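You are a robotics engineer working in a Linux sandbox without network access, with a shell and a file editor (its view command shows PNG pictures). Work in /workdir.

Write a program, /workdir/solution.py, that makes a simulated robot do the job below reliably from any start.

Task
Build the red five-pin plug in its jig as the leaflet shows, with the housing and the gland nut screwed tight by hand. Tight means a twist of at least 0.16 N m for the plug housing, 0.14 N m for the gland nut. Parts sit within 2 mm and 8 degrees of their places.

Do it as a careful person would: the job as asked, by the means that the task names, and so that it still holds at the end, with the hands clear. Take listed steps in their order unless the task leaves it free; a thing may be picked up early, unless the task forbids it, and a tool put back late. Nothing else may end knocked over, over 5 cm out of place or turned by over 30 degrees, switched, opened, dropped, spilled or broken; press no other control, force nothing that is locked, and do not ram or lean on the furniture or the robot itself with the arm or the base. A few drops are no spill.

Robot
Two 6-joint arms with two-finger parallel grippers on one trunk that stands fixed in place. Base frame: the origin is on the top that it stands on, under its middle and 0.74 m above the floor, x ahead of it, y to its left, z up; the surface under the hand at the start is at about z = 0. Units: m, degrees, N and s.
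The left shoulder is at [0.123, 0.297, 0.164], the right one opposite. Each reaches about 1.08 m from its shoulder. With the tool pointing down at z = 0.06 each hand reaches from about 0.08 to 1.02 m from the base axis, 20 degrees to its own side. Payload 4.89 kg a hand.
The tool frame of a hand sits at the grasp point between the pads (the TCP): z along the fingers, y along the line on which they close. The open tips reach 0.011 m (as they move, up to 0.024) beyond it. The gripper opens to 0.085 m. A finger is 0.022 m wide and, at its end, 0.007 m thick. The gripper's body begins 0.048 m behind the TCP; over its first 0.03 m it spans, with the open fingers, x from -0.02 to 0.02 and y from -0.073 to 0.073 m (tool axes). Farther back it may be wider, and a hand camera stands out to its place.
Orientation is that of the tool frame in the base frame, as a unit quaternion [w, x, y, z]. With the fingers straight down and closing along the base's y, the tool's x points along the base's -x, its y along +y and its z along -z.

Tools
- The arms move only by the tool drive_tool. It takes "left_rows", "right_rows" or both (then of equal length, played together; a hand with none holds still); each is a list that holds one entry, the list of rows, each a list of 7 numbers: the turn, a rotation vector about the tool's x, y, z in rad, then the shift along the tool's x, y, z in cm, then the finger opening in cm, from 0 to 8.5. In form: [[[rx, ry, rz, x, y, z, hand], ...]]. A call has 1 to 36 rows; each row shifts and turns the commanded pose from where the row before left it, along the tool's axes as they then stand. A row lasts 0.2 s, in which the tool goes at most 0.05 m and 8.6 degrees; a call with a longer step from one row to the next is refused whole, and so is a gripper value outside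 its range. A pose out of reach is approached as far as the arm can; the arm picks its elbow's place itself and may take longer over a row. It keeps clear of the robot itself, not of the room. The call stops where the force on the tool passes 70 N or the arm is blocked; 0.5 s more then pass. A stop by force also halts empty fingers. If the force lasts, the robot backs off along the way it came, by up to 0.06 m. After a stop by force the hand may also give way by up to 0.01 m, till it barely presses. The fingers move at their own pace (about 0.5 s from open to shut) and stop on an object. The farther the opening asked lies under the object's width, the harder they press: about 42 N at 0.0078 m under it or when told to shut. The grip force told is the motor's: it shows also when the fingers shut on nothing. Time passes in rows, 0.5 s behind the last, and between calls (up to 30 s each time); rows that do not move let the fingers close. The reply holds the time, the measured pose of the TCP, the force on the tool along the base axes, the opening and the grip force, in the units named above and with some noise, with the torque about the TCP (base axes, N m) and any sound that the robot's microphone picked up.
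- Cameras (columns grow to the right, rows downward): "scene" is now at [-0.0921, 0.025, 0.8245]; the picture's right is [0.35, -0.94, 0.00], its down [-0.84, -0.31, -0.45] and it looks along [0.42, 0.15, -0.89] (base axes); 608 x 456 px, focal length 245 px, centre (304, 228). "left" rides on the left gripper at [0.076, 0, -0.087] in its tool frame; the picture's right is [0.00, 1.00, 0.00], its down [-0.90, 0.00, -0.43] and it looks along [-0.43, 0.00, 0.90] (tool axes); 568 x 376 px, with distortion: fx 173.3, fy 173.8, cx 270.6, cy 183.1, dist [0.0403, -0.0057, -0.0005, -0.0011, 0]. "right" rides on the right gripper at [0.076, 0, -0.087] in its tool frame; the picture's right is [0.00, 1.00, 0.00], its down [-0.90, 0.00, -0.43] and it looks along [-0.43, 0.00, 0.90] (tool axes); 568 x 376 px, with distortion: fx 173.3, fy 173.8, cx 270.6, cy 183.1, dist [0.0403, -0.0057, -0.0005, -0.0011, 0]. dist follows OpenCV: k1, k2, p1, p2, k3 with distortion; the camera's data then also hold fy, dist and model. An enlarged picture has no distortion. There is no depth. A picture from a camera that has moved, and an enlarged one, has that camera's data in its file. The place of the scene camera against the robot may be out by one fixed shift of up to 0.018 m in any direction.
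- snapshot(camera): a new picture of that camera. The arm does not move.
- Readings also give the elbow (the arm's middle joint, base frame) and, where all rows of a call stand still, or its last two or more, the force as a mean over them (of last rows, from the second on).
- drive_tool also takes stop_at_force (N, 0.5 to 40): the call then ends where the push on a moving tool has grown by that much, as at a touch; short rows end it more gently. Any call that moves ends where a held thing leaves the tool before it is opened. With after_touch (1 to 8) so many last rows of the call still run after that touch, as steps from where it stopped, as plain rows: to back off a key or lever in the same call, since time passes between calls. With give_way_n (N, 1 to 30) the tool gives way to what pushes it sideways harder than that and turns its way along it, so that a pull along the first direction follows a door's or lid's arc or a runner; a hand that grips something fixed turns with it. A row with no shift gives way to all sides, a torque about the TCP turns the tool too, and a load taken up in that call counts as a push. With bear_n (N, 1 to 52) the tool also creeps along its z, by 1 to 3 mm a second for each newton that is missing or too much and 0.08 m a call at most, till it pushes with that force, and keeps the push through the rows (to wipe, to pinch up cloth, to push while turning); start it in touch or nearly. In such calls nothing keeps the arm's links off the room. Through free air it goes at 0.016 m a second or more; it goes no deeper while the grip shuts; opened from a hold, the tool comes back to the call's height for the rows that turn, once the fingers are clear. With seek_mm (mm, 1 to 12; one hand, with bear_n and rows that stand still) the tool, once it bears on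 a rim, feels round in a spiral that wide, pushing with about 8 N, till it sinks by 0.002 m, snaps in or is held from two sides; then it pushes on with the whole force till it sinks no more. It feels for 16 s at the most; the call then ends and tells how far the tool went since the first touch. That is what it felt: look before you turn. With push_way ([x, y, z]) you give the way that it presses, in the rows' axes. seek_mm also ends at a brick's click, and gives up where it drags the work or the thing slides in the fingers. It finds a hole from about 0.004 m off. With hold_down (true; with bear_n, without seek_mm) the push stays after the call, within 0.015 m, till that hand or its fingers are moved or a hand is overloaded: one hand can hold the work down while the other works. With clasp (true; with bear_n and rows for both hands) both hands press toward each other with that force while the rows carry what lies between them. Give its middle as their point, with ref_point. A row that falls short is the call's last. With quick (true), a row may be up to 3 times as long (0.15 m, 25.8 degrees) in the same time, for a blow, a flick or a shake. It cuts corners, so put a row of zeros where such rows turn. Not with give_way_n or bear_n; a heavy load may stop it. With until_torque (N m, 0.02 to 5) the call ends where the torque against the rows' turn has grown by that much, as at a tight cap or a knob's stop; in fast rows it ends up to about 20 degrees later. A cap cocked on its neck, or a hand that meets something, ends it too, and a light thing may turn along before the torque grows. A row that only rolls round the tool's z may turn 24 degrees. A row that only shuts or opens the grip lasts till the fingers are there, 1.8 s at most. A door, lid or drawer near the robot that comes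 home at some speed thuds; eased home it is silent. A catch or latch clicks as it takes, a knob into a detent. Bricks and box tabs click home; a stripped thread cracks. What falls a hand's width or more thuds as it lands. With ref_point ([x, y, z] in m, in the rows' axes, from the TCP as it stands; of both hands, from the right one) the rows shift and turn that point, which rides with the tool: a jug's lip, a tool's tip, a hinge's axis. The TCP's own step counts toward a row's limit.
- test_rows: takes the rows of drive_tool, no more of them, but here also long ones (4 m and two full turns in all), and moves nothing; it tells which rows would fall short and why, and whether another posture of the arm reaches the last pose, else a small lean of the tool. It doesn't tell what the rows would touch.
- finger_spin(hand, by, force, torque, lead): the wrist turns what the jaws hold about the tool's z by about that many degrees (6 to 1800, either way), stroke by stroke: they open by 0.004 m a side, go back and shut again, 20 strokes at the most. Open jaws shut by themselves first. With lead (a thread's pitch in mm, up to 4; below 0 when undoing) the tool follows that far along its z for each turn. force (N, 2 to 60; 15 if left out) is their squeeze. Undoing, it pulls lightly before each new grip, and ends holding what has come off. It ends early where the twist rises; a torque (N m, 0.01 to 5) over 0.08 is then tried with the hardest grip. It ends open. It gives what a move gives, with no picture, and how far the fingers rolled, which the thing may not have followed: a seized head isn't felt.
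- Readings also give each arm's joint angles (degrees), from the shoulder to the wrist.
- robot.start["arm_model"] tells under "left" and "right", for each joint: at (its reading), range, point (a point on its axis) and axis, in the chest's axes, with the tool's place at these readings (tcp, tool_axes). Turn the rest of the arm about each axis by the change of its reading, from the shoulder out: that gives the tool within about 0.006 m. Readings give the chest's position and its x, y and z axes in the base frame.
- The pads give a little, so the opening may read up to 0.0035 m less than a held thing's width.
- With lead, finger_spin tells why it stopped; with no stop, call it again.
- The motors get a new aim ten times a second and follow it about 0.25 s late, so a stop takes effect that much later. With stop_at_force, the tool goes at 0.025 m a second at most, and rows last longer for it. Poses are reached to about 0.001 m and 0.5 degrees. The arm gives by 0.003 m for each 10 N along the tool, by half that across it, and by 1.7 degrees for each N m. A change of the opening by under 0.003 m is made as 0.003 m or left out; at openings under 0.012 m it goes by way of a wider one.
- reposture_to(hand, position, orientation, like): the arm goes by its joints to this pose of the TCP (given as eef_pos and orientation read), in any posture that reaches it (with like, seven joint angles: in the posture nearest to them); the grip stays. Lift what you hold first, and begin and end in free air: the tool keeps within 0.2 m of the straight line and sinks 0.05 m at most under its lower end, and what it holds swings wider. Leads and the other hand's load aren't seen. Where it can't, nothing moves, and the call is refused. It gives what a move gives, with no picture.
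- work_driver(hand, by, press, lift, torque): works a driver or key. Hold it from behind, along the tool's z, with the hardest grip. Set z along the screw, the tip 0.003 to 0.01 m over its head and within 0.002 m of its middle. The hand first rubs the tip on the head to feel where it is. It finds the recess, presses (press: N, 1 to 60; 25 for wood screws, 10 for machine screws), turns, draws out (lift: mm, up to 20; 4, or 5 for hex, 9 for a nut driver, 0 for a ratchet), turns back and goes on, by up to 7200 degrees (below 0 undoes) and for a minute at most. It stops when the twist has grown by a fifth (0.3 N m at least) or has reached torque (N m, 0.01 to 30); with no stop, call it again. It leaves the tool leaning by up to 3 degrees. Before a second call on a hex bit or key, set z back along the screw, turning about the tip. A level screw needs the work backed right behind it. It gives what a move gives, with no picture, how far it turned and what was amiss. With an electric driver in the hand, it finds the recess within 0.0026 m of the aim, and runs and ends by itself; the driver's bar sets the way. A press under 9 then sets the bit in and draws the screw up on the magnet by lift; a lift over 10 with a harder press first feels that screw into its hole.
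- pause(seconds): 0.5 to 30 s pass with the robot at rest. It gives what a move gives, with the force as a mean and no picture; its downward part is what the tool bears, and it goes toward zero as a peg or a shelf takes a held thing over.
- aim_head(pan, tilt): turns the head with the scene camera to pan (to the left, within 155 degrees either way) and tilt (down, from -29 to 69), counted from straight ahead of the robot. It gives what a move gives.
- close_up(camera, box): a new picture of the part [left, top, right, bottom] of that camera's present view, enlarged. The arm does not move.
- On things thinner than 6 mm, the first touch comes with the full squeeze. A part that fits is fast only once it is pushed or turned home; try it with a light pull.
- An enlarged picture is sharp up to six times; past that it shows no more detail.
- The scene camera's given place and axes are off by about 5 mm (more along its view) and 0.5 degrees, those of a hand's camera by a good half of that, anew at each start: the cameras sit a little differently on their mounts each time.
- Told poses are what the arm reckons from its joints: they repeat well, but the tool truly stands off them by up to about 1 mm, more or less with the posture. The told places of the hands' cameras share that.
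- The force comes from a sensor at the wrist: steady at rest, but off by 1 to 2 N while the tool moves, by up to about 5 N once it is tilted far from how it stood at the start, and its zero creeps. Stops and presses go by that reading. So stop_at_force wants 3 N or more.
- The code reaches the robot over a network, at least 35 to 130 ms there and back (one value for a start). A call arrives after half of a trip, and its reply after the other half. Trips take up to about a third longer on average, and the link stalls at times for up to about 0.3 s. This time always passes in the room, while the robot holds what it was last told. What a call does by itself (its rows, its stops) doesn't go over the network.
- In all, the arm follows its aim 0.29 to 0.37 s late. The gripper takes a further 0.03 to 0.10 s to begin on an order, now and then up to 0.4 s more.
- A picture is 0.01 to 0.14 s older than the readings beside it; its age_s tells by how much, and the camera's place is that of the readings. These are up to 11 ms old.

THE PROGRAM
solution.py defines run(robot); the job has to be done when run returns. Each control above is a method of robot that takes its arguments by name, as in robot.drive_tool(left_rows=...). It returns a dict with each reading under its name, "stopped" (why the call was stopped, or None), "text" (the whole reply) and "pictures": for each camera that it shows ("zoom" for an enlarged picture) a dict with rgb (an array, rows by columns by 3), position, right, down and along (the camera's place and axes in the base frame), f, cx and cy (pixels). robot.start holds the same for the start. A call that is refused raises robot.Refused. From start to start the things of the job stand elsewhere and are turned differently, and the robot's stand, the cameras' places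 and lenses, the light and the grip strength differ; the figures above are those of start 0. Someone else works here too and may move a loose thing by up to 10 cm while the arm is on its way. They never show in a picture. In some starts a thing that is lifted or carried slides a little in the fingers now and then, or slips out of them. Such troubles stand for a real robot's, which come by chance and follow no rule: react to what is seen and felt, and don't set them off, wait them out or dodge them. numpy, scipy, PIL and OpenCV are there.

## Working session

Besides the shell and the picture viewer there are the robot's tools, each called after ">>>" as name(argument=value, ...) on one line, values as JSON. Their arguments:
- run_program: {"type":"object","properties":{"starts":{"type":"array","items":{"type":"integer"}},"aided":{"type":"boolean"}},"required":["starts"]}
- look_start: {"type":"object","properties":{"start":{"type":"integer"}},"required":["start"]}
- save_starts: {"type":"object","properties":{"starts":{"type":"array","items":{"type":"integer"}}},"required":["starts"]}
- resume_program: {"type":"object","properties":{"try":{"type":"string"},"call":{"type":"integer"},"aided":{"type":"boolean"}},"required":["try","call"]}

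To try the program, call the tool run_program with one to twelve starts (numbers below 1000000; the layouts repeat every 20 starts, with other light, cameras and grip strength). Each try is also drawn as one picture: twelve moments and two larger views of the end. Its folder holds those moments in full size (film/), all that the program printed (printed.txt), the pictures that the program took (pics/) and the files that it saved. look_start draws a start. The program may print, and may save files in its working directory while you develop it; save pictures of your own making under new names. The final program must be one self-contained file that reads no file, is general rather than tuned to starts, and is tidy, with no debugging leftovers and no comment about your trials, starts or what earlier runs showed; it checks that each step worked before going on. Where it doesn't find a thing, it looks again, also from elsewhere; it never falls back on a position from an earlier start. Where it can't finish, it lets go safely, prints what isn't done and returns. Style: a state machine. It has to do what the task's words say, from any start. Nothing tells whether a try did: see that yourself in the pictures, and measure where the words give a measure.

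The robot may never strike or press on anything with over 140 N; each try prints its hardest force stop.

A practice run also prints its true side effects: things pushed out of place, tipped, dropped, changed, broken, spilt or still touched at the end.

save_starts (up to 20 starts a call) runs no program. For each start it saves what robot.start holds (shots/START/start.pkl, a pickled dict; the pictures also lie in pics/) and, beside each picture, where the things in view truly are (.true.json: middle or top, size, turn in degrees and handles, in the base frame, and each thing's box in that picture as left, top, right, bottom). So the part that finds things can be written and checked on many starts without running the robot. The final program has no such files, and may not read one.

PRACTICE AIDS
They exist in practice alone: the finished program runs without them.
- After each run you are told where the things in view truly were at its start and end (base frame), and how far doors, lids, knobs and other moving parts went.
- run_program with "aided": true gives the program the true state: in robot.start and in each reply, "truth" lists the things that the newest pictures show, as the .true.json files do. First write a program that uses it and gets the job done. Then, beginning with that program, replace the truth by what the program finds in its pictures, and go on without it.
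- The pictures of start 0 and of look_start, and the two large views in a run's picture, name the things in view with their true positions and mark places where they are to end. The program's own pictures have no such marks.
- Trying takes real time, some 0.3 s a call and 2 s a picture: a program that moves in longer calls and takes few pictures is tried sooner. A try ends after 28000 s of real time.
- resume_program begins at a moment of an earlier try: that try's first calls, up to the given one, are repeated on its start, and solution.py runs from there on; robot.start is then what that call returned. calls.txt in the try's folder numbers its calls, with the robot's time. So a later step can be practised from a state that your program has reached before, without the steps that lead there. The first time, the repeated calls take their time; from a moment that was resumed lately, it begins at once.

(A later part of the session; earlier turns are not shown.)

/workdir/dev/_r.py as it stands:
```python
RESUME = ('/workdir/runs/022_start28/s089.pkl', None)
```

```bash
cd /workdir && ls && wc -l src/* && cat mk.sh r.sh lg.sh && cat src/a_base.py src/b_shapes.py
```

```text
__pycache__
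dev
final.py
layouts.txt
lg.sh
mk.sh
pics
r.sh
runs
sheet.py
sheet0.png
sheet12.png
sheet18.png
sheet6.png
shots
solution.py
src
start0
v.png
v2.png
v3.png
  128 src/a_base.py
  143 src/b_shapes.py
  292 src/c_vision.py
  141 src/d_arm.py
   88 src/e_bench.py
  491 src/f_job.py
 1283 total
#!/bin/sh
cd /workdir; cat src/[a-f]_*.py > final.py; if [ "$1" = final ]; then cp final.py solution.py; else cat final.py dev/hook.py $1 > solution.py; fi; python3 -m py_compile solution.py && wc -l final.py
#!/bin/sh
# r.sh RUN CALL [state] [extra.py]: build for resume
cd /workdir; st=None; [ -n "$3" ] && [ "$3" != - ] && st="'$3'"
printf "RESUME = ('/workdir/runs/$1/s%03d.pkl', $st)\n" $2 > dev/_r.py; ./mk.sh "dev/_r.py $4"
#!/bin/sh
# lg.sh run from to [n]
sed -n "/$2/,/$3/p" /workdir/runs/$1*/log.txt | grep -v "miss .*deg $\|tier\|tower\|tray\|holder\|leaflet\|screwdr" | sed 's/ real.*//; s/; the commanded.*//; s/.s line, as far.*//; s/^ *//; s/ Tz -*0.0[0-9]*//' | cut -c1-${5:-150} | head -${4:-60}
"""Builds the five-pin plug in its jig, with both arms and their hand cameras.

Lengths are in mm, angles in degrees, poses are 4x4 matrices in the base frame.
A part's frame has its origin in the middle of its foot, z along its axis and
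x toward its key or its big hole.
"""
from collections import namedtuple
from dataclasses import dataclass
from itertools import product

import cv2
import numpy as np
from scipy.optimize import least_squares
from scipy.spatial.transform import Rotation

# ---------------------------------------------------------------- geometry

UP = np.array([0.0, 0.0, 1.0])
FINGERS_DOWN = np.diag([-1.0, 1.0, -1.0, 1.0])


def pose(position=(0, 0, 0), rotation=None):
    result = np.eye(4)
    result[:3, 3] = position
    if rotation is not None:
        result[:3, :3] = rotation
    return result


def shift(x=0.0, y=0.0, z=0.0):
    return pose((x, y, z))


def turn(x=0.0, y=0.0, z=0.0):
    return pose(rotation=Rotation.from_rotvec([x, y, z], degrees=True).as_matrix())


def nudge(values):
    """The pose made of three shifts and a rotation vector."""
    return shift(*values[:3]) @ turn(*values[3:])


def inverse(frame):
    return np.linalg.inv(frame)


def apply(frame, points):
    return np.asarray(points, float) @ frame[:3, :3].T + frame[:3, 3]


def origin(frame):
    return frame[:3, 3].copy()


def rotation_vector(frame):
    return Rotation.from_matrix(frame[:3, :3]).as_rotvec(degrees=True)


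def wrap(angle):
    return (angle + 180.0) % 360.0 - 180.0


def unit(vectors):
    return vectors / (np.linalg.norm(vectors, axis=-1, keepdims=True) + 1e-9)


def bearing(vector):
    return np.degrees(np.arctan2(vector[1], vector[0]))


def heading(tool):
    """The turn of a hand about the vertical; 0 when it closes along the base's y."""
    return wrap(bearing(tool[:3, 1]) - 90.0)


def tilt(frame):
    return np.degrees(np.arccos(np.clip(frame[2, 2], -1, 1)))


def standing(x, y, z, yaw=0.0):
    return shift(x, y, z) @ turn(z=yaw)


def pointing_down(x, y, z, yaw=0.0):
    return standing(x, y, z, yaw) @ FINGERS_DOWN


def between(start, end, share, spin=None):
    """A pose on the way from one hand pose to another, turning by `spin` about the vertical."""
    yaw = heading(start)
    spin = heading(end) - yaw if spin is None else spin
    lean = turn(z=-yaw) @ pose(rotation=start[:3, :3])
    tip = rotation_vector(inverse(lean) @ turn(z=-heading(end)) @ end)
    place = origin(start) + share * (origin(end) - origin(start))
    return standing(*place, yaw + share * spin) @ lean @ turn(*(share * tip))


def at_height(frame, height):
    return shift(z=height - frame[2, 3]) @ frame


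def finger_reach(gap):
    """How far the fingertips stand beyond the TCP; they swing on an arc."""
    return np.sqrt(57.5 ** 2 - (gap / 2 - 5.7) ** 2) - 33.0


def hand_boxes(gap):
    """Fingers, links, body, camera and wrist as opposite corners of boxes in the tool frame."""
    tip, half = finger_reach(gap), gap / 2
    finger = np.array([[(-11, half, tip - 14), (11, half + 8, tip)],
                       [(-12, half, tip - 34), (12, half + 17, tip - 14)],
                       [(-20, half, -48), (20, half + 32, tip - 34)]])
    body = [[(-30, -75, -100), (30, 75, -46)], [(30, -25, -130), (102, 25, -72)], [(-48, -48, -340), (48, 48, -100)]]
    return np.sort(np.concatenate([finger, finger * [1, -1, 1], body]), axis=1)


def clearance(tool, gap, points):
    """How far a hand keeps from the nearest of the points."""
    boxes = hand_boxes(gap)
    local = apply(inverse(tool), points)[:, None]
    outside = np.maximum(np.maximum(boxes[:, 0] - local, local - boxes[:, 1]), 0)
    return np.sqrt((outside ** 2).sum(axis=2).min(initial=1e6))


class Trouble(Exception):
    """A step cannot be finished."""


# ---------------------------------------------------------------- shapes

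NOTHING, MAT, BLUE, ORANGE, RED, BRASS, DARK, LIGHT = range(8)
HOLE_CIRCLE = 13.25
HOLE_SPOTS = HOLE_CIRCLE * np.array([[np.cos(a), np.sin(a)] for a in np.radians(72.0 * np.arange(5))])


def circle(radius, height, count=48, middle=(0.0, 0.0)):
    """Points on a level circle, and the tangents there."""
    angles = np.linspace(0, 2 * np.pi, count, endpoint=False)
    outward = np.c_[np.cos(angles), np.sin(angles), np.zeros(count)]
    return radius * outward + [*middle, height], np.cross(UP, outward)


def line(start, end, spacing=1.5):
    """Points on a straight line, and the tangents there."""
    start, end = np.asarray(start, float), np.asarray(end, float)
    count = max(2, int(np.linalg.norm(end - start) / spacing))
    shares = (np.arange(count)[:, None] + 0.5) / count
    return start + shares * (end - start), np.tile(unit(end - start), (count, 1))


class Shape:
    """A turned part: its outside and its bore as (radius, height) from the foot up.

    `holes` are the radii of the five pin holes, `lines` further straight edges,
    and `top` is (height, colour) where the upper end has a colour of its own.
    """

    SECTOR = 72

    def __init__(self, name, colour, outside, bore=(), holes=(), lines=(), top=None):
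        self.name, self.colour, self.top = name, colour, top
        self.outside, self.bore = np.array(outside, float), np.array(bore, float).reshape(-1, 2)
        self.holes = list(zip(HOLE_SPOTS, holes))
        self.radius, self.height = self.outside.max(axis=0)
        self.middle = UP * (self.outside[0, 1] + self.height) / 2
        self.keyed = bool(holes or lines)
        self.plain = Shape(name, colour, outside, bore, top=top) if self.keyed else self
        rims = [(r, z, (0, 0)) for r, z in (*self.outside, *self.bore)]
        for middle, radius in self.holes:
            rims += [(radius, self.height - 0.8, middle), (radius + 0.75, self.height, middle), (radius, 0.8, middle)]
        spacing = np.clip(self.radius / 12, 0.8, 2.5)
        edges = [circle(r, z, int(max(16, 2 * np.pi * r / spacing)), middle) for r, z, middle in rims]
        edges += [line(*ends) for ends in lines]
        self.points, self.tangents = (np.vstack(column) for column in zip(*edges))
        levels = np.linspace(0, self.height, int(self.height / 5) + 2)
        self.shell = np.vstack([circle(np.interp(z, *self.outside.T[::-1]), z, int(self.radius) + 8)[0] for z in levels]
                               + [circle(self.radius / 3, self.height, 8)[0]] * int(self.height > 10))

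    def contains(self, points, skin=0.25):
        x, y, z = np.moveaxis(points, -1, 0)
        distance = np.hypot(x, y)
        inside = (z > skin) & (z < self.height - skin)
        for level in (z - skin, z + skin):
            inside &= distance < np.interp(level, self.outside[:, 1], self.outside[:, 0]) - skin / 2
            if len(self.bore):
                inside &= distance > np.interp(level, self.bore[:, 1], self.bore[:, 0]) + skin / 2
        for middle, radius in self.holes:
            inside &= np.hypot(x - middle[0], y - middle[1]) > radius + skin + np.maximum(0, z - self.height + 0.8)
        return inside

    def edges(self, eye):
        """Points and tangents of all edges, with the outlines of the walls as seen from `eye`."""
        edges = [(self.points, self.tangents)]
        for (r0, z0), (r1, z1) in zip(self.outside, self.outside[1:]):
            if z1 - z0 < 4:
                continue
            cosine = (r0 + (r1 - r0) / (z1 - z0) * (eye[2] - z0)) / max(np.hypot(*eye[:2]), 1e-6)
            if abs(cosine) < 0.95:
                for angle in np.radians(bearing(eye)) + np.array([-1, 1]) * np.arccos(cosine):
                    c, s = np.cos(angle), np.sin(angle)
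                    edges.append(line((r0 * c, r0 * s, z0), (r1 * c, r1 * s, z1), 2.0))
        return (np.vstack(column) for column in zip(*edges))

    def sections(self):
        """Convex pieces as (points, colour), from the foot up."""
        for (r0, z0), (r1, z1) in zip(self.outside, self.outside[1:]):
            colour = self.top[1] if self.top and z0 >= self.top[0] else self.colour
            yield np.vstack([circle(r0, z0, 20)[0], circle(r1, z1, 20)[0]]), colour

    def openings(self):
        """For each through hole, the circles that one has to look through."""
        if len(self.bore):
            yield [circle(r, z, 20)[0] for r, z in self.bore]
        for middle, radius in self.holes:
            yield [circle(radius, z, 12, middle)[0] for z in (0, self.height)]


class Jig(Shape):
    """The jig; its frame is that of the shroud seated in it."""

    SECTOR = 90
    PLATE = 52.0
    FLOOR = 12.0
    SLOT = 4.1

    def __init__(self):
        self.corners = self.PLATE * np.array([[1, 1, 0], [-1, 1, 0], [-1, -1, 0], [1, -1, 0]]) - 0.8 * UP
        sides = [(0.93 * a + 0.07 * b, 0.07 * a + 0.93 * b) for a, b in zip(self.corners, np.roll(self.corners, 1, 0))]
        slot = [((30, y, z), (37, y, z)) for y in (-self.SLOT, self.SLOT) for z in (0, 13)]
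        super().__init__("jig", LIGHT, [(38, 0), (38, 13), (37, 14)], [(28.5, 0), (28.5, 13), (29.5, 14)],
                         lines=sides + slot)
        x, y = self.points[:, :2].T
        keep = (x < 0) | (x > 40) | (np.abs(y) > self.SLOT - 0.1)
        self.points, self.tangents = self.points[keep], self.tangents[keep]
        self.shell = np.vstack([self.shell, self.points[::2]])

    def contains(self, points, skin=0.25):
        return super().contains(points, skin) & ((points[..., 0] < 0) | (np.abs(points[..., 1]) > self.SLOT + skin))

    def sections(self):
        yield np.vstack([self.corners, self.corners - 6 * UP]), LIGHT

    def openings(self):
        return []


class Pin(Shape):
    """A pin; in its holder only the head shows well, and only the end of that looks like brass."""

    def __init__(self, name, head, shaft, bore):
        top, bore = [(head, 49), (head, 65.8), (head - 1.15, 67)], [(0, 56.5), (bore, 56.5), (bore, 67)]
        super().__init__(name, BRASS, [(shaft - 1.0, 0), (shaft, 2), (shaft, 49), *top], bore)
        self.plain = Shape(name, BRASS, top, bore)
        self.end = Shape(name, BRASS, [(head, 66), (head, 67)])


LABEL = [((x, -4.3, 53), (x, 4.3, 53)) for x in (19.3, 22.3)]
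JIG = Jig()
SHROUD = Shape("shroud", RED, [(28, 0), (28, 36.2), (27.3, 37), (24.6, 37), (24.8, 51.8), (23.7, 53)],
               holes=(4.0, 2.95, 2.95, 2.95, 2.95), lines=LABEL, top=(37, LIGHT))
GASKET = Shape("gasket", DARK, [(28.5, 1.8), (28.5, 5.5)], [(24.95, 1.8), (24.95, 5.5)])
EARTH_PIN = Pin("earth pin", 5.55, 3.5, 3.5)
THIN_PIN = Pin("thin pin", 4.35, 2.5, 2.3)
RETAINER = Shape("retainer", DARK, [(22, 0), (22.6, 0.8), (22.6, 10.2), (22, 11)], holes=(6.25, 5.1, 5.1, 5.1, 5.1))
HOUSING = Shape("housing", RED, [(28.4, 0), (28.4, 31.2), (17.4, 52), (17.4, 54.5), (14.2, 56), (14.2, 62), (13.5, 63)],
                [(25, 0), (25, 30), (6.8, 50.6), (6.8, 54.5), (10.75, 54.5), (10.75, 62.2), (11.6, 63)])
SEAL = Shape("cable seal", DARK, [(10.3, 0.6), (10.3, 17.1), (9.8, 18)], [(5.45, 1), (5.45, 17), (6.7, 18)])
RING = Shape("clamp ring", LIGHT, [(13.2, 0.5), (13.1, 12)], [(10.7, 0.6), (10.6, 11.3), (11.4, 12)])
NUT = Shape("gland nut", LIGHT, [(18.5, 0.4), (18.4, 22), (15.6, 25)], [(14.2, 0), (14.2, 20.8), (6.95, 20.8), (6.95, 25)])
```

```bash
cd /workdir && cat src/c_vision.py
```

```text
# ---------------------------------------------------------------- vision

CAMERA = shift(76.0, 0.0, -86.3) @ turn(y=-25.46) @ turn(z=90.0)


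class View:
    """An undistorted picture of a hand camera, with the hand's pose when it was taken."""

    def __init__(self, picture, tcp, gap, mount):
        self.rgb = cv2.GaussianBlur(picture["rgb"].astype(np.float32), (0, 0), 0.8)
        self.size = np.array(self.rgb.shape[1::-1])
        self.focal = picture["f"]
        self.middle = np.array([picture["cx"], picture["cy"]]) - 0.5
        axes = np.array([picture["right"], picture["down"], picture["along"]]).T
        self.tool = pose(tcp, Rotation.from_matrix(axes @ CAMERA[:3, :3].T).as_matrix())
        self.hand = hand_boxes(gap)[:-2]
        self.set_mount(mount)
        self.colours = self.name_colours()
        for box in self.hand:
            self.fill(self.colours, apply(self.tool, np.maximum(list(product(*box.T)), [-99, -99, -60])), NOTHING)

    def set_mount(self, mount):
        self.camera = self.tool @ CAMERA @ nudge(mount)
        self.eye = origin(self.camera)

    def name_colours(self):
        red, green, blue = np.moveaxis(np.log(self.rgb + 4), -1, 0)
        warm, cool, level = red - green, blue - green, np.log(self.rgb.max(axis=2) + 4)
        colours = np.select(
            [(warm > 0.5) & (cool > -0.2), warm > 0.42, (warm > -0.12) & (cool < -0.36),
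             cool > 0.24, warm < -0.2], [RED, ORANGE, BRASS, BLUE, MAT], NOTHING).astype(np.uint8)
        gain = np.array([0, 0, 0.45, 0.7, 0.42, 0.7])
        plain = colours == NOTHING
        mat_level = np.median((level - gain[colours])[~plain]) if not plain.all() else np.log(110)
        colours[plain] = np.where(level[plain] < mat_level - 0.15, DARK, LIGHT)
        colours[plain & (warm < -0.11) & (cool < 0.03) & (abs(level - mat_level - 0.2) < 0.35)] = MAT
        colours[(level < mat_level - 1.0) | (colours == BLUE) & (level < mat_level - 0.05) & (cool < 0.48)] = DARK
        return colours

    def project(self, points):
        local = (points - self.eye) @ self.camera[:3, :3]
        return self.focal * local[..., :2] / np.maximum(local[..., 2:], 1.0) + self.middle

    def ray(self, pixels):
        pixels = (np.asarray(pixels, float) - self.middle) / self.focal
        return np.concatenate([pixels, np.ones_like(pixels[..., :1])], axis=-1) @ self.camera[:3, :3].T

    def on_level(self, pixels, height):
        ray = self.ray(pixels)
        return self.eye + ray * (height - self.eye[2]) / np.minimum(ray[..., 2:], -1e-3)

    def scale(self, point):
        """Pixels per mm at a point."""
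        return self.focal / max((point - self.eye) @ self.camera[:3, 2], 1.0)

    def in_picture(self, points):
        pixels = self.project(points)
        return ((pixels > 2) & (pixels < self.size - 3)).all(axis=-1)

    def colours_at(self, points):
        """The colour seen toward each point; NOTHING where it is out of the picture or seen too flatly."""
        pixels = np.clip(np.round(self.project(points)), 0, self.size - 1).astype(int)
        steep = unit(self.eye - points)[..., 2] > 0.55
        return np.where(self.in_picture(points) & steep, self.colours[pixels[..., 1], pixels[..., 0]], NOTHING)

    def fill(self, image, points, value):
        corners = np.clip(self.project(points), -4000, 4000)
        cv2.fillConvexPoly(image, cv2.convexHull(np.round(corners * 8).astype(np.int32)), value, shift=3)
        return image

    def hand_hides(self, points):
        eye = apply(inverse(self.tool), self.eye)
        rays = (apply(inverse(self.tool), points) - eye)[:, None, None] + 1e-9
        crossings = (self.hand - eye) / rays
        enters, leaves = crossings.min(axis=2).max(axis=2), crossings.max(axis=2).min(axis=2)
        return ((enters < leaves) & (enters > 0) & (enters < 1)).any(axis=1)

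    def sees(self, points, blockers=()):
        """Which points lie in the picture, hidden neither by the hand nor by (shape, pose) blockers."""
        seen = self.in_picture(points) & ~self.hand_hides(points)
        steps = np.r_[np.arange(0.5, 6, 0.7), np.arange(6, 90, 2.0)]
        for shape, frame in blockers:
            local, eye = apply(inverse(frame), points[seen]), apply(inverse(frame), self.eye)
            seen[seen] = ~shape.contains(local[:, None] + steps[:, None] * unit(eye - local)[:, None]).any(axis=1)
        return seen


class Edges:
    """The picture's edges that lie near the edges of a shape, searched across these."""

    def __init__(self, view, shape, frame, reach, blockers=()):
        points, tangents = shape.edges(apply(inverse(frame), view.eye))
        world = apply(frame, points)
        seen = view.sees(world, [(shape, frame), *blockers])
        self.view, self.points, self.scale = view, points[seen], view.scale(world.mean(axis=0))
        self.pixels = view.project(world[seen])
        along = unit(view.project(apply(frame, self.points + 0.05 * tangents[seen])) - self.pixels)
        self.across = along[:, ::-1] * [1, -1]
        self.offsets = self.strengths = np.zeros((0, 5))
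        if seen.any():
            self.find_peaks(along, reach * self.scale + 3)

    def find_peaks(self, along, reach):
        steps = np.arange(-np.ceil(reach), np.ceil(reach) + 0.1, 0.5)
        profile = 0
        for aside in (-1.2, 0, 1.2):
            grid = (self.pixels + aside * along)[:, None] + steps[:, None] * self.across[:, None]
            profile += cv2.remap(self.view.rgb, grid.astype(np.float32), None, cv2.INTER_CUBIC,
                                 borderMode=cv2.BORDER_REPLICATE) / 3
        slope = np.linalg.norm(profile[:, 3:] - profile[:, :-3], axis=2) / 1.5
        before, here, after = slope[:, :-2], slope[:, 1:-1], slope[:, 2:]
        peaks = np.where((here >= before) & (here > after), here, 0)
        offsets = steps[1:-4] + 0.75 + 0.25 * (before - after) / np.minimum(before - 2 * here + after, -1e-6)
        best = np.argsort(-peaks, axis=1)[:, :5]
        peaks = np.take_along_axis(peaks, best, 1)
        self.offsets = np.where(peaks > 0, np.take_along_axis(offsets, best, 1), 1e3)
        self.strengths = peaks ** 2 / (peaks ** 2 + 25)

    def moved(self, frame):
        """How far, in pixels, each edge point goes across its edge with the shape in `frame`."""
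        return ((self.view.project(apply(frame, self.points)) - self.pixels) * self.across).sum(axis=1)

    def match(self, moved, slack):
        """For each point, the best edge near it: how well it fits and where it lies."""
        width = max(0.8, slack * self.scale)
        fit = self.strengths * np.exp(-0.5 * ((moved[..., None] - self.offsets) / width) ** 2)
        if moved.ndim > 1:
            return fit.max(axis=-1), None
        rows, best = np.arange(len(moved)), fit.argmax(axis=1)
        return fit[rows, best], self.offsets[rows, best]


def fit_pose(views, shape, frame, freedom, blockers=(), pivot=None, tries=1500):
    """Fits a shape's edges to pictures. Returns its pose and the share of its edges found.

    `freedom` tells how far it may shift along and turn about the axes of `pivot`, which
    are the base's axes at the shape's middle unless given.
    """
    freedom = np.asarray(freedom, float)
    pivot = shift(*apply(frame, shape.middle)) if pivot is None else pivot
    rest, free = inverse(pivot) @ frame, np.flatnonzero(freedom)
    basis = np.eye(6)[free] * freedom
    random = np.random.default_rng(0)
    values, support = np.zeros(len(free)), 0.0

    def placed(values):
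        return pivot @ nudge(values @ basis) @ rest

    arm = np.linalg.norm(apply(rest, shape.points), axis=1).mean()
    span = np.linalg.norm(freedom[:3]) + np.radians(np.linalg.norm(freedom[3:])) * arm
    for share in (1.0, 0.35, 0.12, 0.0):
        found = [Edges(view, shape, placed(values), min(share * span, 8) + 0.5, blockers) for view in views]
        found = [edges for edges in found if len(edges.points) > 8]
        if not found:
            return frame, 0.0
        slopes = [np.array([edges.moved(placed(values + 0.01 * axis)) for axis in np.eye(len(free))]) * 100
                  for edges in found]
        slack = np.clip(share * span / 8, 0.15, 0.7)
        change = np.zeros(len(free))
        if share:
            trials = random.uniform(-share, share, (tries, len(free))) * random.uniform(0.3, 1, (tries, 1)) ** 0.5
            trials[0] = 0
            scores = 0
            for edges, slope in zip(found, slopes):
                some = random.permutation(len(edges.points))[:250]
                width = max(0.8, slack * edges.scale)
                apart = ((trials @ slope[:, some])[..., None] - edges.offsets[some]) / width
                scores += (edges.strengths[some] / (1 + apart ** 2)).max(axis=-1).sum(axis=1)
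            change = trials[np.argmax(scores)]
        for _ in range(5):
            normal, pull = np.eye(len(free)) * 4.0, -4.0 * values
            for edges, slope in zip(found, slopes):
                weights, offsets = edges.match(change @ slope, slack)
                weights = weights / max(1.0, 0.25 * edges.scale) ** 2
                normal += (slope * weights) @ slope.T
                pull += (slope * weights) @ offsets
            change = np.linalg.solve(normal, pull)
        values = values + change
        support = np.concatenate([edges.match(change @ slope, 0.2)[0] for edges, slope in zip(found, slopes)]).mean()
    return placed(values), float(support)


def best_turn(view, shape, frame, step):
    """Turns a keyed shape about its axis, in steps, to where its edges lie best on those of the picture."""
    def strength(turned):
        edges = Edges(view, shape, turned, 0.3)
        return edges.match(np.zeros(len(edges.points)), 0.25)[0].sum() / max(len(edges.points), 1)

    return max((frame @ turn(z=angle) for angle in np.arange(0, 360 if step == shape.SECTOR else shape.SECTOR, step)),
               key=strength)


def measure(view, shape, frame, reach):
    """Fits a resting shape that is within `reach` of `frame`, however it is turned about its axis."""
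    frame, support = fit_pose([view], shape.plain, frame, [reach, reach, 0, 0, 0, 0], tries=500)
    if shape.keyed and tilt(frame) < 10:
        for step in (4, shape.SECTOR):
            frame, support = fit_pose([view], shape, best_turn(view, shape, frame, step), [1, 1, 0, 0, 0, 4], tries=300)
    return frame, support


def paint(view, shape, frame):
    """The colours that a shape would show in a picture."""
    image = np.zeros(view.size[::-1], np.uint8)
    sections = list(shape.sections())
    for points, colour in sections if apply(inverse(frame), view.eye)[2] > shape.height / 2 else sections[::-1]:
        view.fill(image, apply(frame, points), colour)
    for rims in shape.openings():
        image[np.all([view.fill(np.zeros_like(image), apply(frame, rim), 1) for rim in rims], axis=0)] = NOTHING
    return image


def looks_like(colours, colour):
    """Brass gleams, and then looks light."""
    return (colours == colour) | (colours == LIGHT) & (colour == BRASS)


def match_colours(view, shape, frame, reach=0):
    """How well the colours in and around a shape's outline fit, at best within `reach` pixels; and where."""
    image = paint(view, shape, frame)
    band = int(np.clip(np.ceil(2.5 * view.scale(origin(frame))), 3, 15))
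    left, top, width, height = cv2.boundingRect(image)
    if min(width, height) < 3:
        return 0.0, np.zeros(2)
    pad = band + reach
    image = np.pad(image[top:top + height, left:left + width], band)
    seen = np.pad(view.colours, pad)[top:top + height + 2 * pad, left:left + width + 2 * pad]
    body = (image > 0).astype(np.uint8)
    around = (cv2.dilate(body, np.ones((2 * band + 1,) * 2)) - cv2.dilate(body, np.ones((3, 3)))).astype(np.float32)
    score = 0
    for colour in np.unique(image[image > 0]):
        weights = (image == colour) / body.sum() - around / around.sum()
        score += cv2.matchTemplate(looks_like(seen, colour).astype(np.float32), weights.astype(np.float32), cv2.TM_CCORR)
    _, best, _, place = cv2.minMaxLoc(score)
    return best, np.array(place) - reach


def spot(view, shape, rest, least=0.35):
    """Places where a shape shows in a picture, resting as `rest` does at the base's origin: (score, pose)."""
    middle = apply(rest, shape.middle)
    cell = int(max(20, 1.5 * shape.radius * view.scale(view.on_level(view.size / 2, middle[2]))))
    found = []
    for row in range(0, view.size[1], cell):
        for column in range(0, view.size[0], cell):
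            patch = view.colours[row:row + cell, column:column + cell]
            if looks_like(patch, shape.colour).sum() < 12:
                continue
            pixel = np.array([column, row]) + np.array(patch.shape[::-1]) / 2
            for reach in (cell // 2 + 4, 4):
                score, offset = match_colours(view, shape, shift(*(view.on_level(pixel, middle[2]) - middle)) @ rest, reach)
                pixel = pixel + offset
                if score < 0.7 * least:
                    break
            if score >= least:
                found.append((score, shift(*(view.on_level(pixel, middle[2]) - middle)) @ rest))
    return distinct(found, shape.radius)


def distinct(found, apart):
    """The best of (score, pose) findings that lie close together, best first."""
    kept = []
    for score, frame in sorted(found, key=lambda finding: -finding[0]):
        if all(np.linalg.norm(origin(frame)[:2] - origin(other)[:2]) > apart for _, other in kept):
            kept.append((score, frame))
    return kept


def calibrate(views, jig):
    """Finds how a camera sits on its mount from pictures of the jig. Returns mount, jig and the misfit."""
    frames = [fit_pose([view], JIG, fit_pose([view], JIG, jig, [8, 8, 0, 0, 0, 3])[0], [2, 2, 4, 0, 0, 1])[0]
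              for view in views]
    values = np.zeros(10)

    def jig_at(values):
        return shift(*values[6:9]) @ jig @ turn(z=values[9])

    def misfits(values):
        result = []
        for view, edges, (weights, offsets) in zip(views, found, matches):
            view.set_mount(values[:6])
            result.append(((edges.moved(jig_at(values)) - offsets) / edges.scale)[weights > 0.3])
        return np.concatenate([*result, values[:3] * 0.05, values[3:6] * 0.3, values[8:9]])

    for slack in (0.4, 0.3, 0.2):
        found = [Edges(view, JIG, frame, 1.0) for view, frame in zip(views, frames)]
        matches = [edges.match(np.zeros(len(edges.points)), slack) for edges in found]
        values = least_squares(misfits, values, loss="soft_l1", f_scale=0.1).x
        misfit = np.median(np.abs(misfits(values)))
        frames = [jig_at(values)] * len(views)
    return values[:6], frames[0], misfit
```

```bash
cd /workdir && cat src/d_arm.py src/e_bench.py
```

```text
# ---------------------------------------------------------------- arms


class Arm:
    """One arm with its gripper and its camera."""

    KEEP_OFF = 275.0

    def __init__(self, robot, side):
        self.robot, self.side = robot, side
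        self.sign = 1 if side == "left" else -1
        self.reply = robot.start
        self.lens = robot.start["pictures"][side]
        self.foot = 1000 * np.array(robot.start["arm_model"][side]["point"][0][:2])
        self.mount, self.jig = np.zeros(6), None
        self.opening = min(85.0, self.gap)
        self.aim, self.yaw = None, None
        self.accept_pose()

    def reading(self, name):
        return np.asarray(self.reply[f"{self.side}_{name}"], float)

    @property
    def tool(self):
        w, x, y, z = self.reading("orientation")
        return pose(self.reading("eef_pos") * 1000, Rotation.from_quat([x, y, z, w]).as_matrix())

    @property
    def gap(self):
        return float(self.reading("finger_gap")) * 1000

    def miss(self, target):
        """How far the hand stands off a pose, counting a degree as 1.6 mm."""
        error = inverse(target) @ self.tool
        return max(np.linalg.norm(origin(error)), 1.6 * np.linalg.norm(rotation_vector(error)))

    def accept_pose(self):
        """Takes the measured pose as the commanded one, with the wrist's winding."""
        self.aim = self.tool
        joints = self.reading("joint angles")
        winding = self.sign * (joints[-1] - joints[0])
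        self.yaw = winding + wrap(heading(self.aim) - winding)

    def rows_to(self, target, step, swing):
        """Rows along a straight line that never wind the wrist through its stop."""
        start, spin = self.aim, heading(target) - self.yaw
        spin = wrap(spin) if abs(wrap(spin)) < 3 else spin
        tip = np.linalg.norm(rotation_vector(inverse(turn(z=spin) @ start) @ target))
        count = int(np.ceil(max(np.linalg.norm(origin(target) - origin(start)) / step, (abs(spin) + tip) / swing, 1)))
        rows = []
        for share in np.arange(1, count + 1) / count:
            change = inverse(self.aim) @ between(start, target, share, spin)
            angles = np.round(np.radians(rotation_vector(change)), 3)
            travel = np.round(origin(change), 1)
            self.aim = self.aim @ shift(*travel) @ turn(*np.degrees(angles))
            rows.append([*map(float, angles), *map(float, travel / 10), self.opening / 10])
        self.yaw += spin
        return rows

    def way_round(self, start, end):
        """Poses from `start` to `end` that keep away from the arm's own foot."""
        poses = [between(start, end, share) for share in np.linspace(0, 1, 4)]
        aways = [origin(frame)[:2] - self.foot for frame in poses]
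        pushes = [unit(away) * max(0.0, self.KEEP_OFF - np.linalg.norm(away)) for away in aways]
        return [start, *(shift(*push) @ frame for push, frame in zip(pushes, poses) if np.any(pushes)), end]

    def can_reach(self, targets):
        now = self.aim, self.yaw
        rows = [row for target in targets for row in self.rows_to(target, 500, 120)]
        self.aim, self.yaw = now
        return "fall short" not in self.robot.test_rows(**{f"{self.side}_rows": [rows]})["text"]

    def rest_rows(self, count):
        return [[0.0] * 6 + [self.opening / 10] for _ in range(count)]

    def drive(self, rows, **options):
        for first in range(0, len(rows), 36):
            self.reply = self.robot.drive_tool(**{f"{self.side}_rows": [rows[first:first + 36]]}, **options)
            if self.reply["stopped"]:
                return False
        return True

    def move(self, *targets, opening=None, step=35.0, swing=8.0, settle=1):
        """Moves through the poses; tells whether the hand got to the last one."""
        if opening is not None:
            self.opening = float(np.clip(opening, 0, 85))
        rows = [row for target in targets for row in self.rows_to(target, step, swing)]
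        if not self.drive(rows + self.rest_rows(settle)) or self.miss(self.aim) > 5:
            self.accept_pose()
            return False
        self.aim = between(self.aim, self.tool, 0.6, wrap(heading(self.tool) - heading(self.aim)))
        return True

    def move_exactly(self, target, **options):
        """Moves to a pose, and corrects what it misses by."""
        for _ in range(3):
            if not self.move(target, **options):
                return False
            if self.miss(target) < 0.8:
                break
        return True

    def feel(self, way, force, step=2.0):
        """Moves by `way` until the hand meets something; tells whether it did."""
        start = self.aim
        if self.drive(self.rows_to(shift(*way) @ start, step, 8.0), stop_at_force=force):
            return False
        direction = unit(np.asarray(way, float))
        self.aim = shift(*(direction * (direction @ (origin(self.tool) - origin(start))))) @ start
        return True

    def grip(self, opening):
        self.opening = float(np.clip(opening, 0, 85))
        self.drive(self.rest_rows(1))
        return self.gap

    def seek(self, reach, force):
        """Feels round with the held part until it sinks in, and pushes it home."""
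        self.drive(self.rest_rows(2), bear_n=force, seek_mm=reach, push_way=[*map(float, -self.aim[2, :3])])
        self.accept_pose()

    def spin(self, angle, lead, torque):
        """Screws the part between the fingers; tells whether the twist rose to `torque`."""
        self.reply = self.robot.finger_spin(hand=self.side, by=angle, force=15, torque=torque, lead=lead)
        self.accept_pose()
        return "rose to the torque" in (self.reply["stopped"] or "")

    def look(self, point, size):
        """An enlarged picture that shows `size` mm around a point."""
        lens = self.lens
        x, y, depth = apply(inverse(self.tool @ CAMERA @ nudge(self.mount)), point)
        height, width = lens["rgb"].shape[:2]
        depth = max(depth, 30.0)
        half = np.array([width, height]) * np.clip(lens["f"] * size / depth / height, 1 / 6, 1) / 2
        middle = lens["f"] * np.array([x, y]) / depth + [lens["cx"], lens["cy"]]
        middle = np.clip(middle, half, [width, height] - half)
        box = [int(round(value)) for value in (*(middle - half), *(middle + half))]
        picture = self.robot.close_up(camera=self.side, box=box)["pictures"]["zoom"]
        return View(picture, origin(self.tool), self.gap, self.mount)


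# ---------------------------------------------------------------- the bench

Sighting = namedtuple("Sighting", "score shape frame")


def apart(one, other):
    return np.linalg.norm(origin(one)[:2] - origin(other)[:2])


class Bench:
    """What the pictures have shown of the work top: trays, the leaflet and the loose parts."""

    CELL, RIM, TRAY_FLOOR = 2.5, 14.0, 4.0
    STATION = 470.0

    def __init__(self):
        x, y = np.mgrid[-50:800:self.CELL, -700:800:self.CELL]
        self.cells = np.dstack([x, y, np.zeros_like(x)])
        self.floor = np.zeros(x.shape, np.uint8)
        self.depth = np.zeros(x.shape)
        self.rims = self.leaflet = np.zeros((0, 3))
        self.loose = []

    def record(self, view):
        """Maps the mat, the trays with their rims, and the leaflet that stands behind them."""
        low, high = (view.colours_at(self.cells + height * UP) for height in (0, self.RIM))
        self.floor[np.isin(low, (LIGHT, RED, DARK)) & (self.floor == NOTHING)] = LIGHT
        self.floor[np.isin(low, (BLUE, ORANGE)) & (low == high)] = BLUE
        self.floor[(low == MAT) | (high == MAT)] = MAT
        mat, tray = (cv2.morphologyEx(np.uint8(self.floor == kind), cv2.MORPH_OPEN, np.ones((3, 3))) for kind in (MAT, BLUE))
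        self.rims = self.cells[tray & cv2.dilate(mat, np.ones((5, 5))) > 0] + self.RIM * UP
        paper = cv2.morphologyEx(np.uint8(self.floor == LIGHT), cv2.MORPH_CLOSE, np.ones((3, 3)))
        paper[self.cells[..., 0] < 300] = 0
        paper = cv2.morphologyEx(paper, cv2.MORPH_OPEN, np.ones((7, 61)), borderValue=0)
        self.depth = self.CELL * np.cumsum(np.maximum.accumulate(paper, axis=0), axis=0)
        depth = cv2.dilate(self.depth, np.ones((9, 13)))[::2, ::4]
        self.leaflet = (self.cells[::2, ::4] + 2.75 * depth[..., None] * UP)[(depth > 0) & (depth < 105)]

    def under(self, layer, points):
        index = np.round((points - self.cells[0, 0])[..., :2] / self.CELL).astype(int)
        index = np.clip(index, 0, np.array(layer.shape) - 1)
        return layer[index[..., 0], index[..., 1]]

    def floor_height(self, shape, frame):
        around = self.under(self.floor, origin(frame) + circle(shape.radius + 4, 0)[0])
        return self.TRAY_FLOOR if (around == BLUE).sum() >= (around == MAT).sum() else 0.0

    def candidates(self, view, shape, jig):
        """Where a shape's colours show on this station's work top."""
        if isinstance(shape, Pin):
            found = [(score, frame) for score, frame in spot(view, shape.end, shift(z=self.TRAY_FLOOR))
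                     if (self.under(self.floor, origin(frame) + circle(12, 0)[0]) == BLUE).mean() > 0.3]
        else:
            found = [(score, at_height(frame, self.floor_height(shape, frame))) for score, frame in spot(view, shape, shift(z=2))]
        return [(score, frame) for score, frame in found if apart(frame, jig) > 45
                and abs(frame[1, 3] - jig[1, 3]) < self.STATION and self.under(self.depth, origin(frame)) < 5][:7]

    def survey(self, view, shapes, jig):
        """Brings the list of loose parts up to date from a picture; returns what it showed."""
        self.record(view)
        found = []
        for shape in shapes:
            for score, frame in self.candidates(view, shape, jig):
                frame, support = measure(view, shape, frame, 3.0)
                found.append(Sighting(score + 2 * support, shape, frame))
        unseen = [old for old in self.loose
                  if old.shape not in shapes or not view.sees(apply(old.frame, old.shape.shell)).all()]
        self.loose, shown, taken = [], [], np.zeros(view.colours.shape, bool)
        for new in sorted(unseen + found, key=lambda sighting: -sighting.score - 0.6 * np.log(sighting.shape.radius)):
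            if new.score < 1.5 or any(apart(new.frame, old.frame) < max(new.shape.radius, old.shape.radius)
                                       for old in self.loose):
                continue
            if any(new is other for other in found):
                body = paint(view, new.shape, new.frame) > 0
                if (body & taken).sum() > 0.5 * body.sum():
                    continue
                taken |= body
                shown.append(new)
            self.loose.append(new)
        return shown

    def forget(self, sighting):
        self.loose = [other for other in self.loose if other is not sighting]

    def obstacles(self):
        return np.vstack([self.rims, self.leaflet, *(apply(frame, shape.shell) for _, shape, frame in self.loose)])
```

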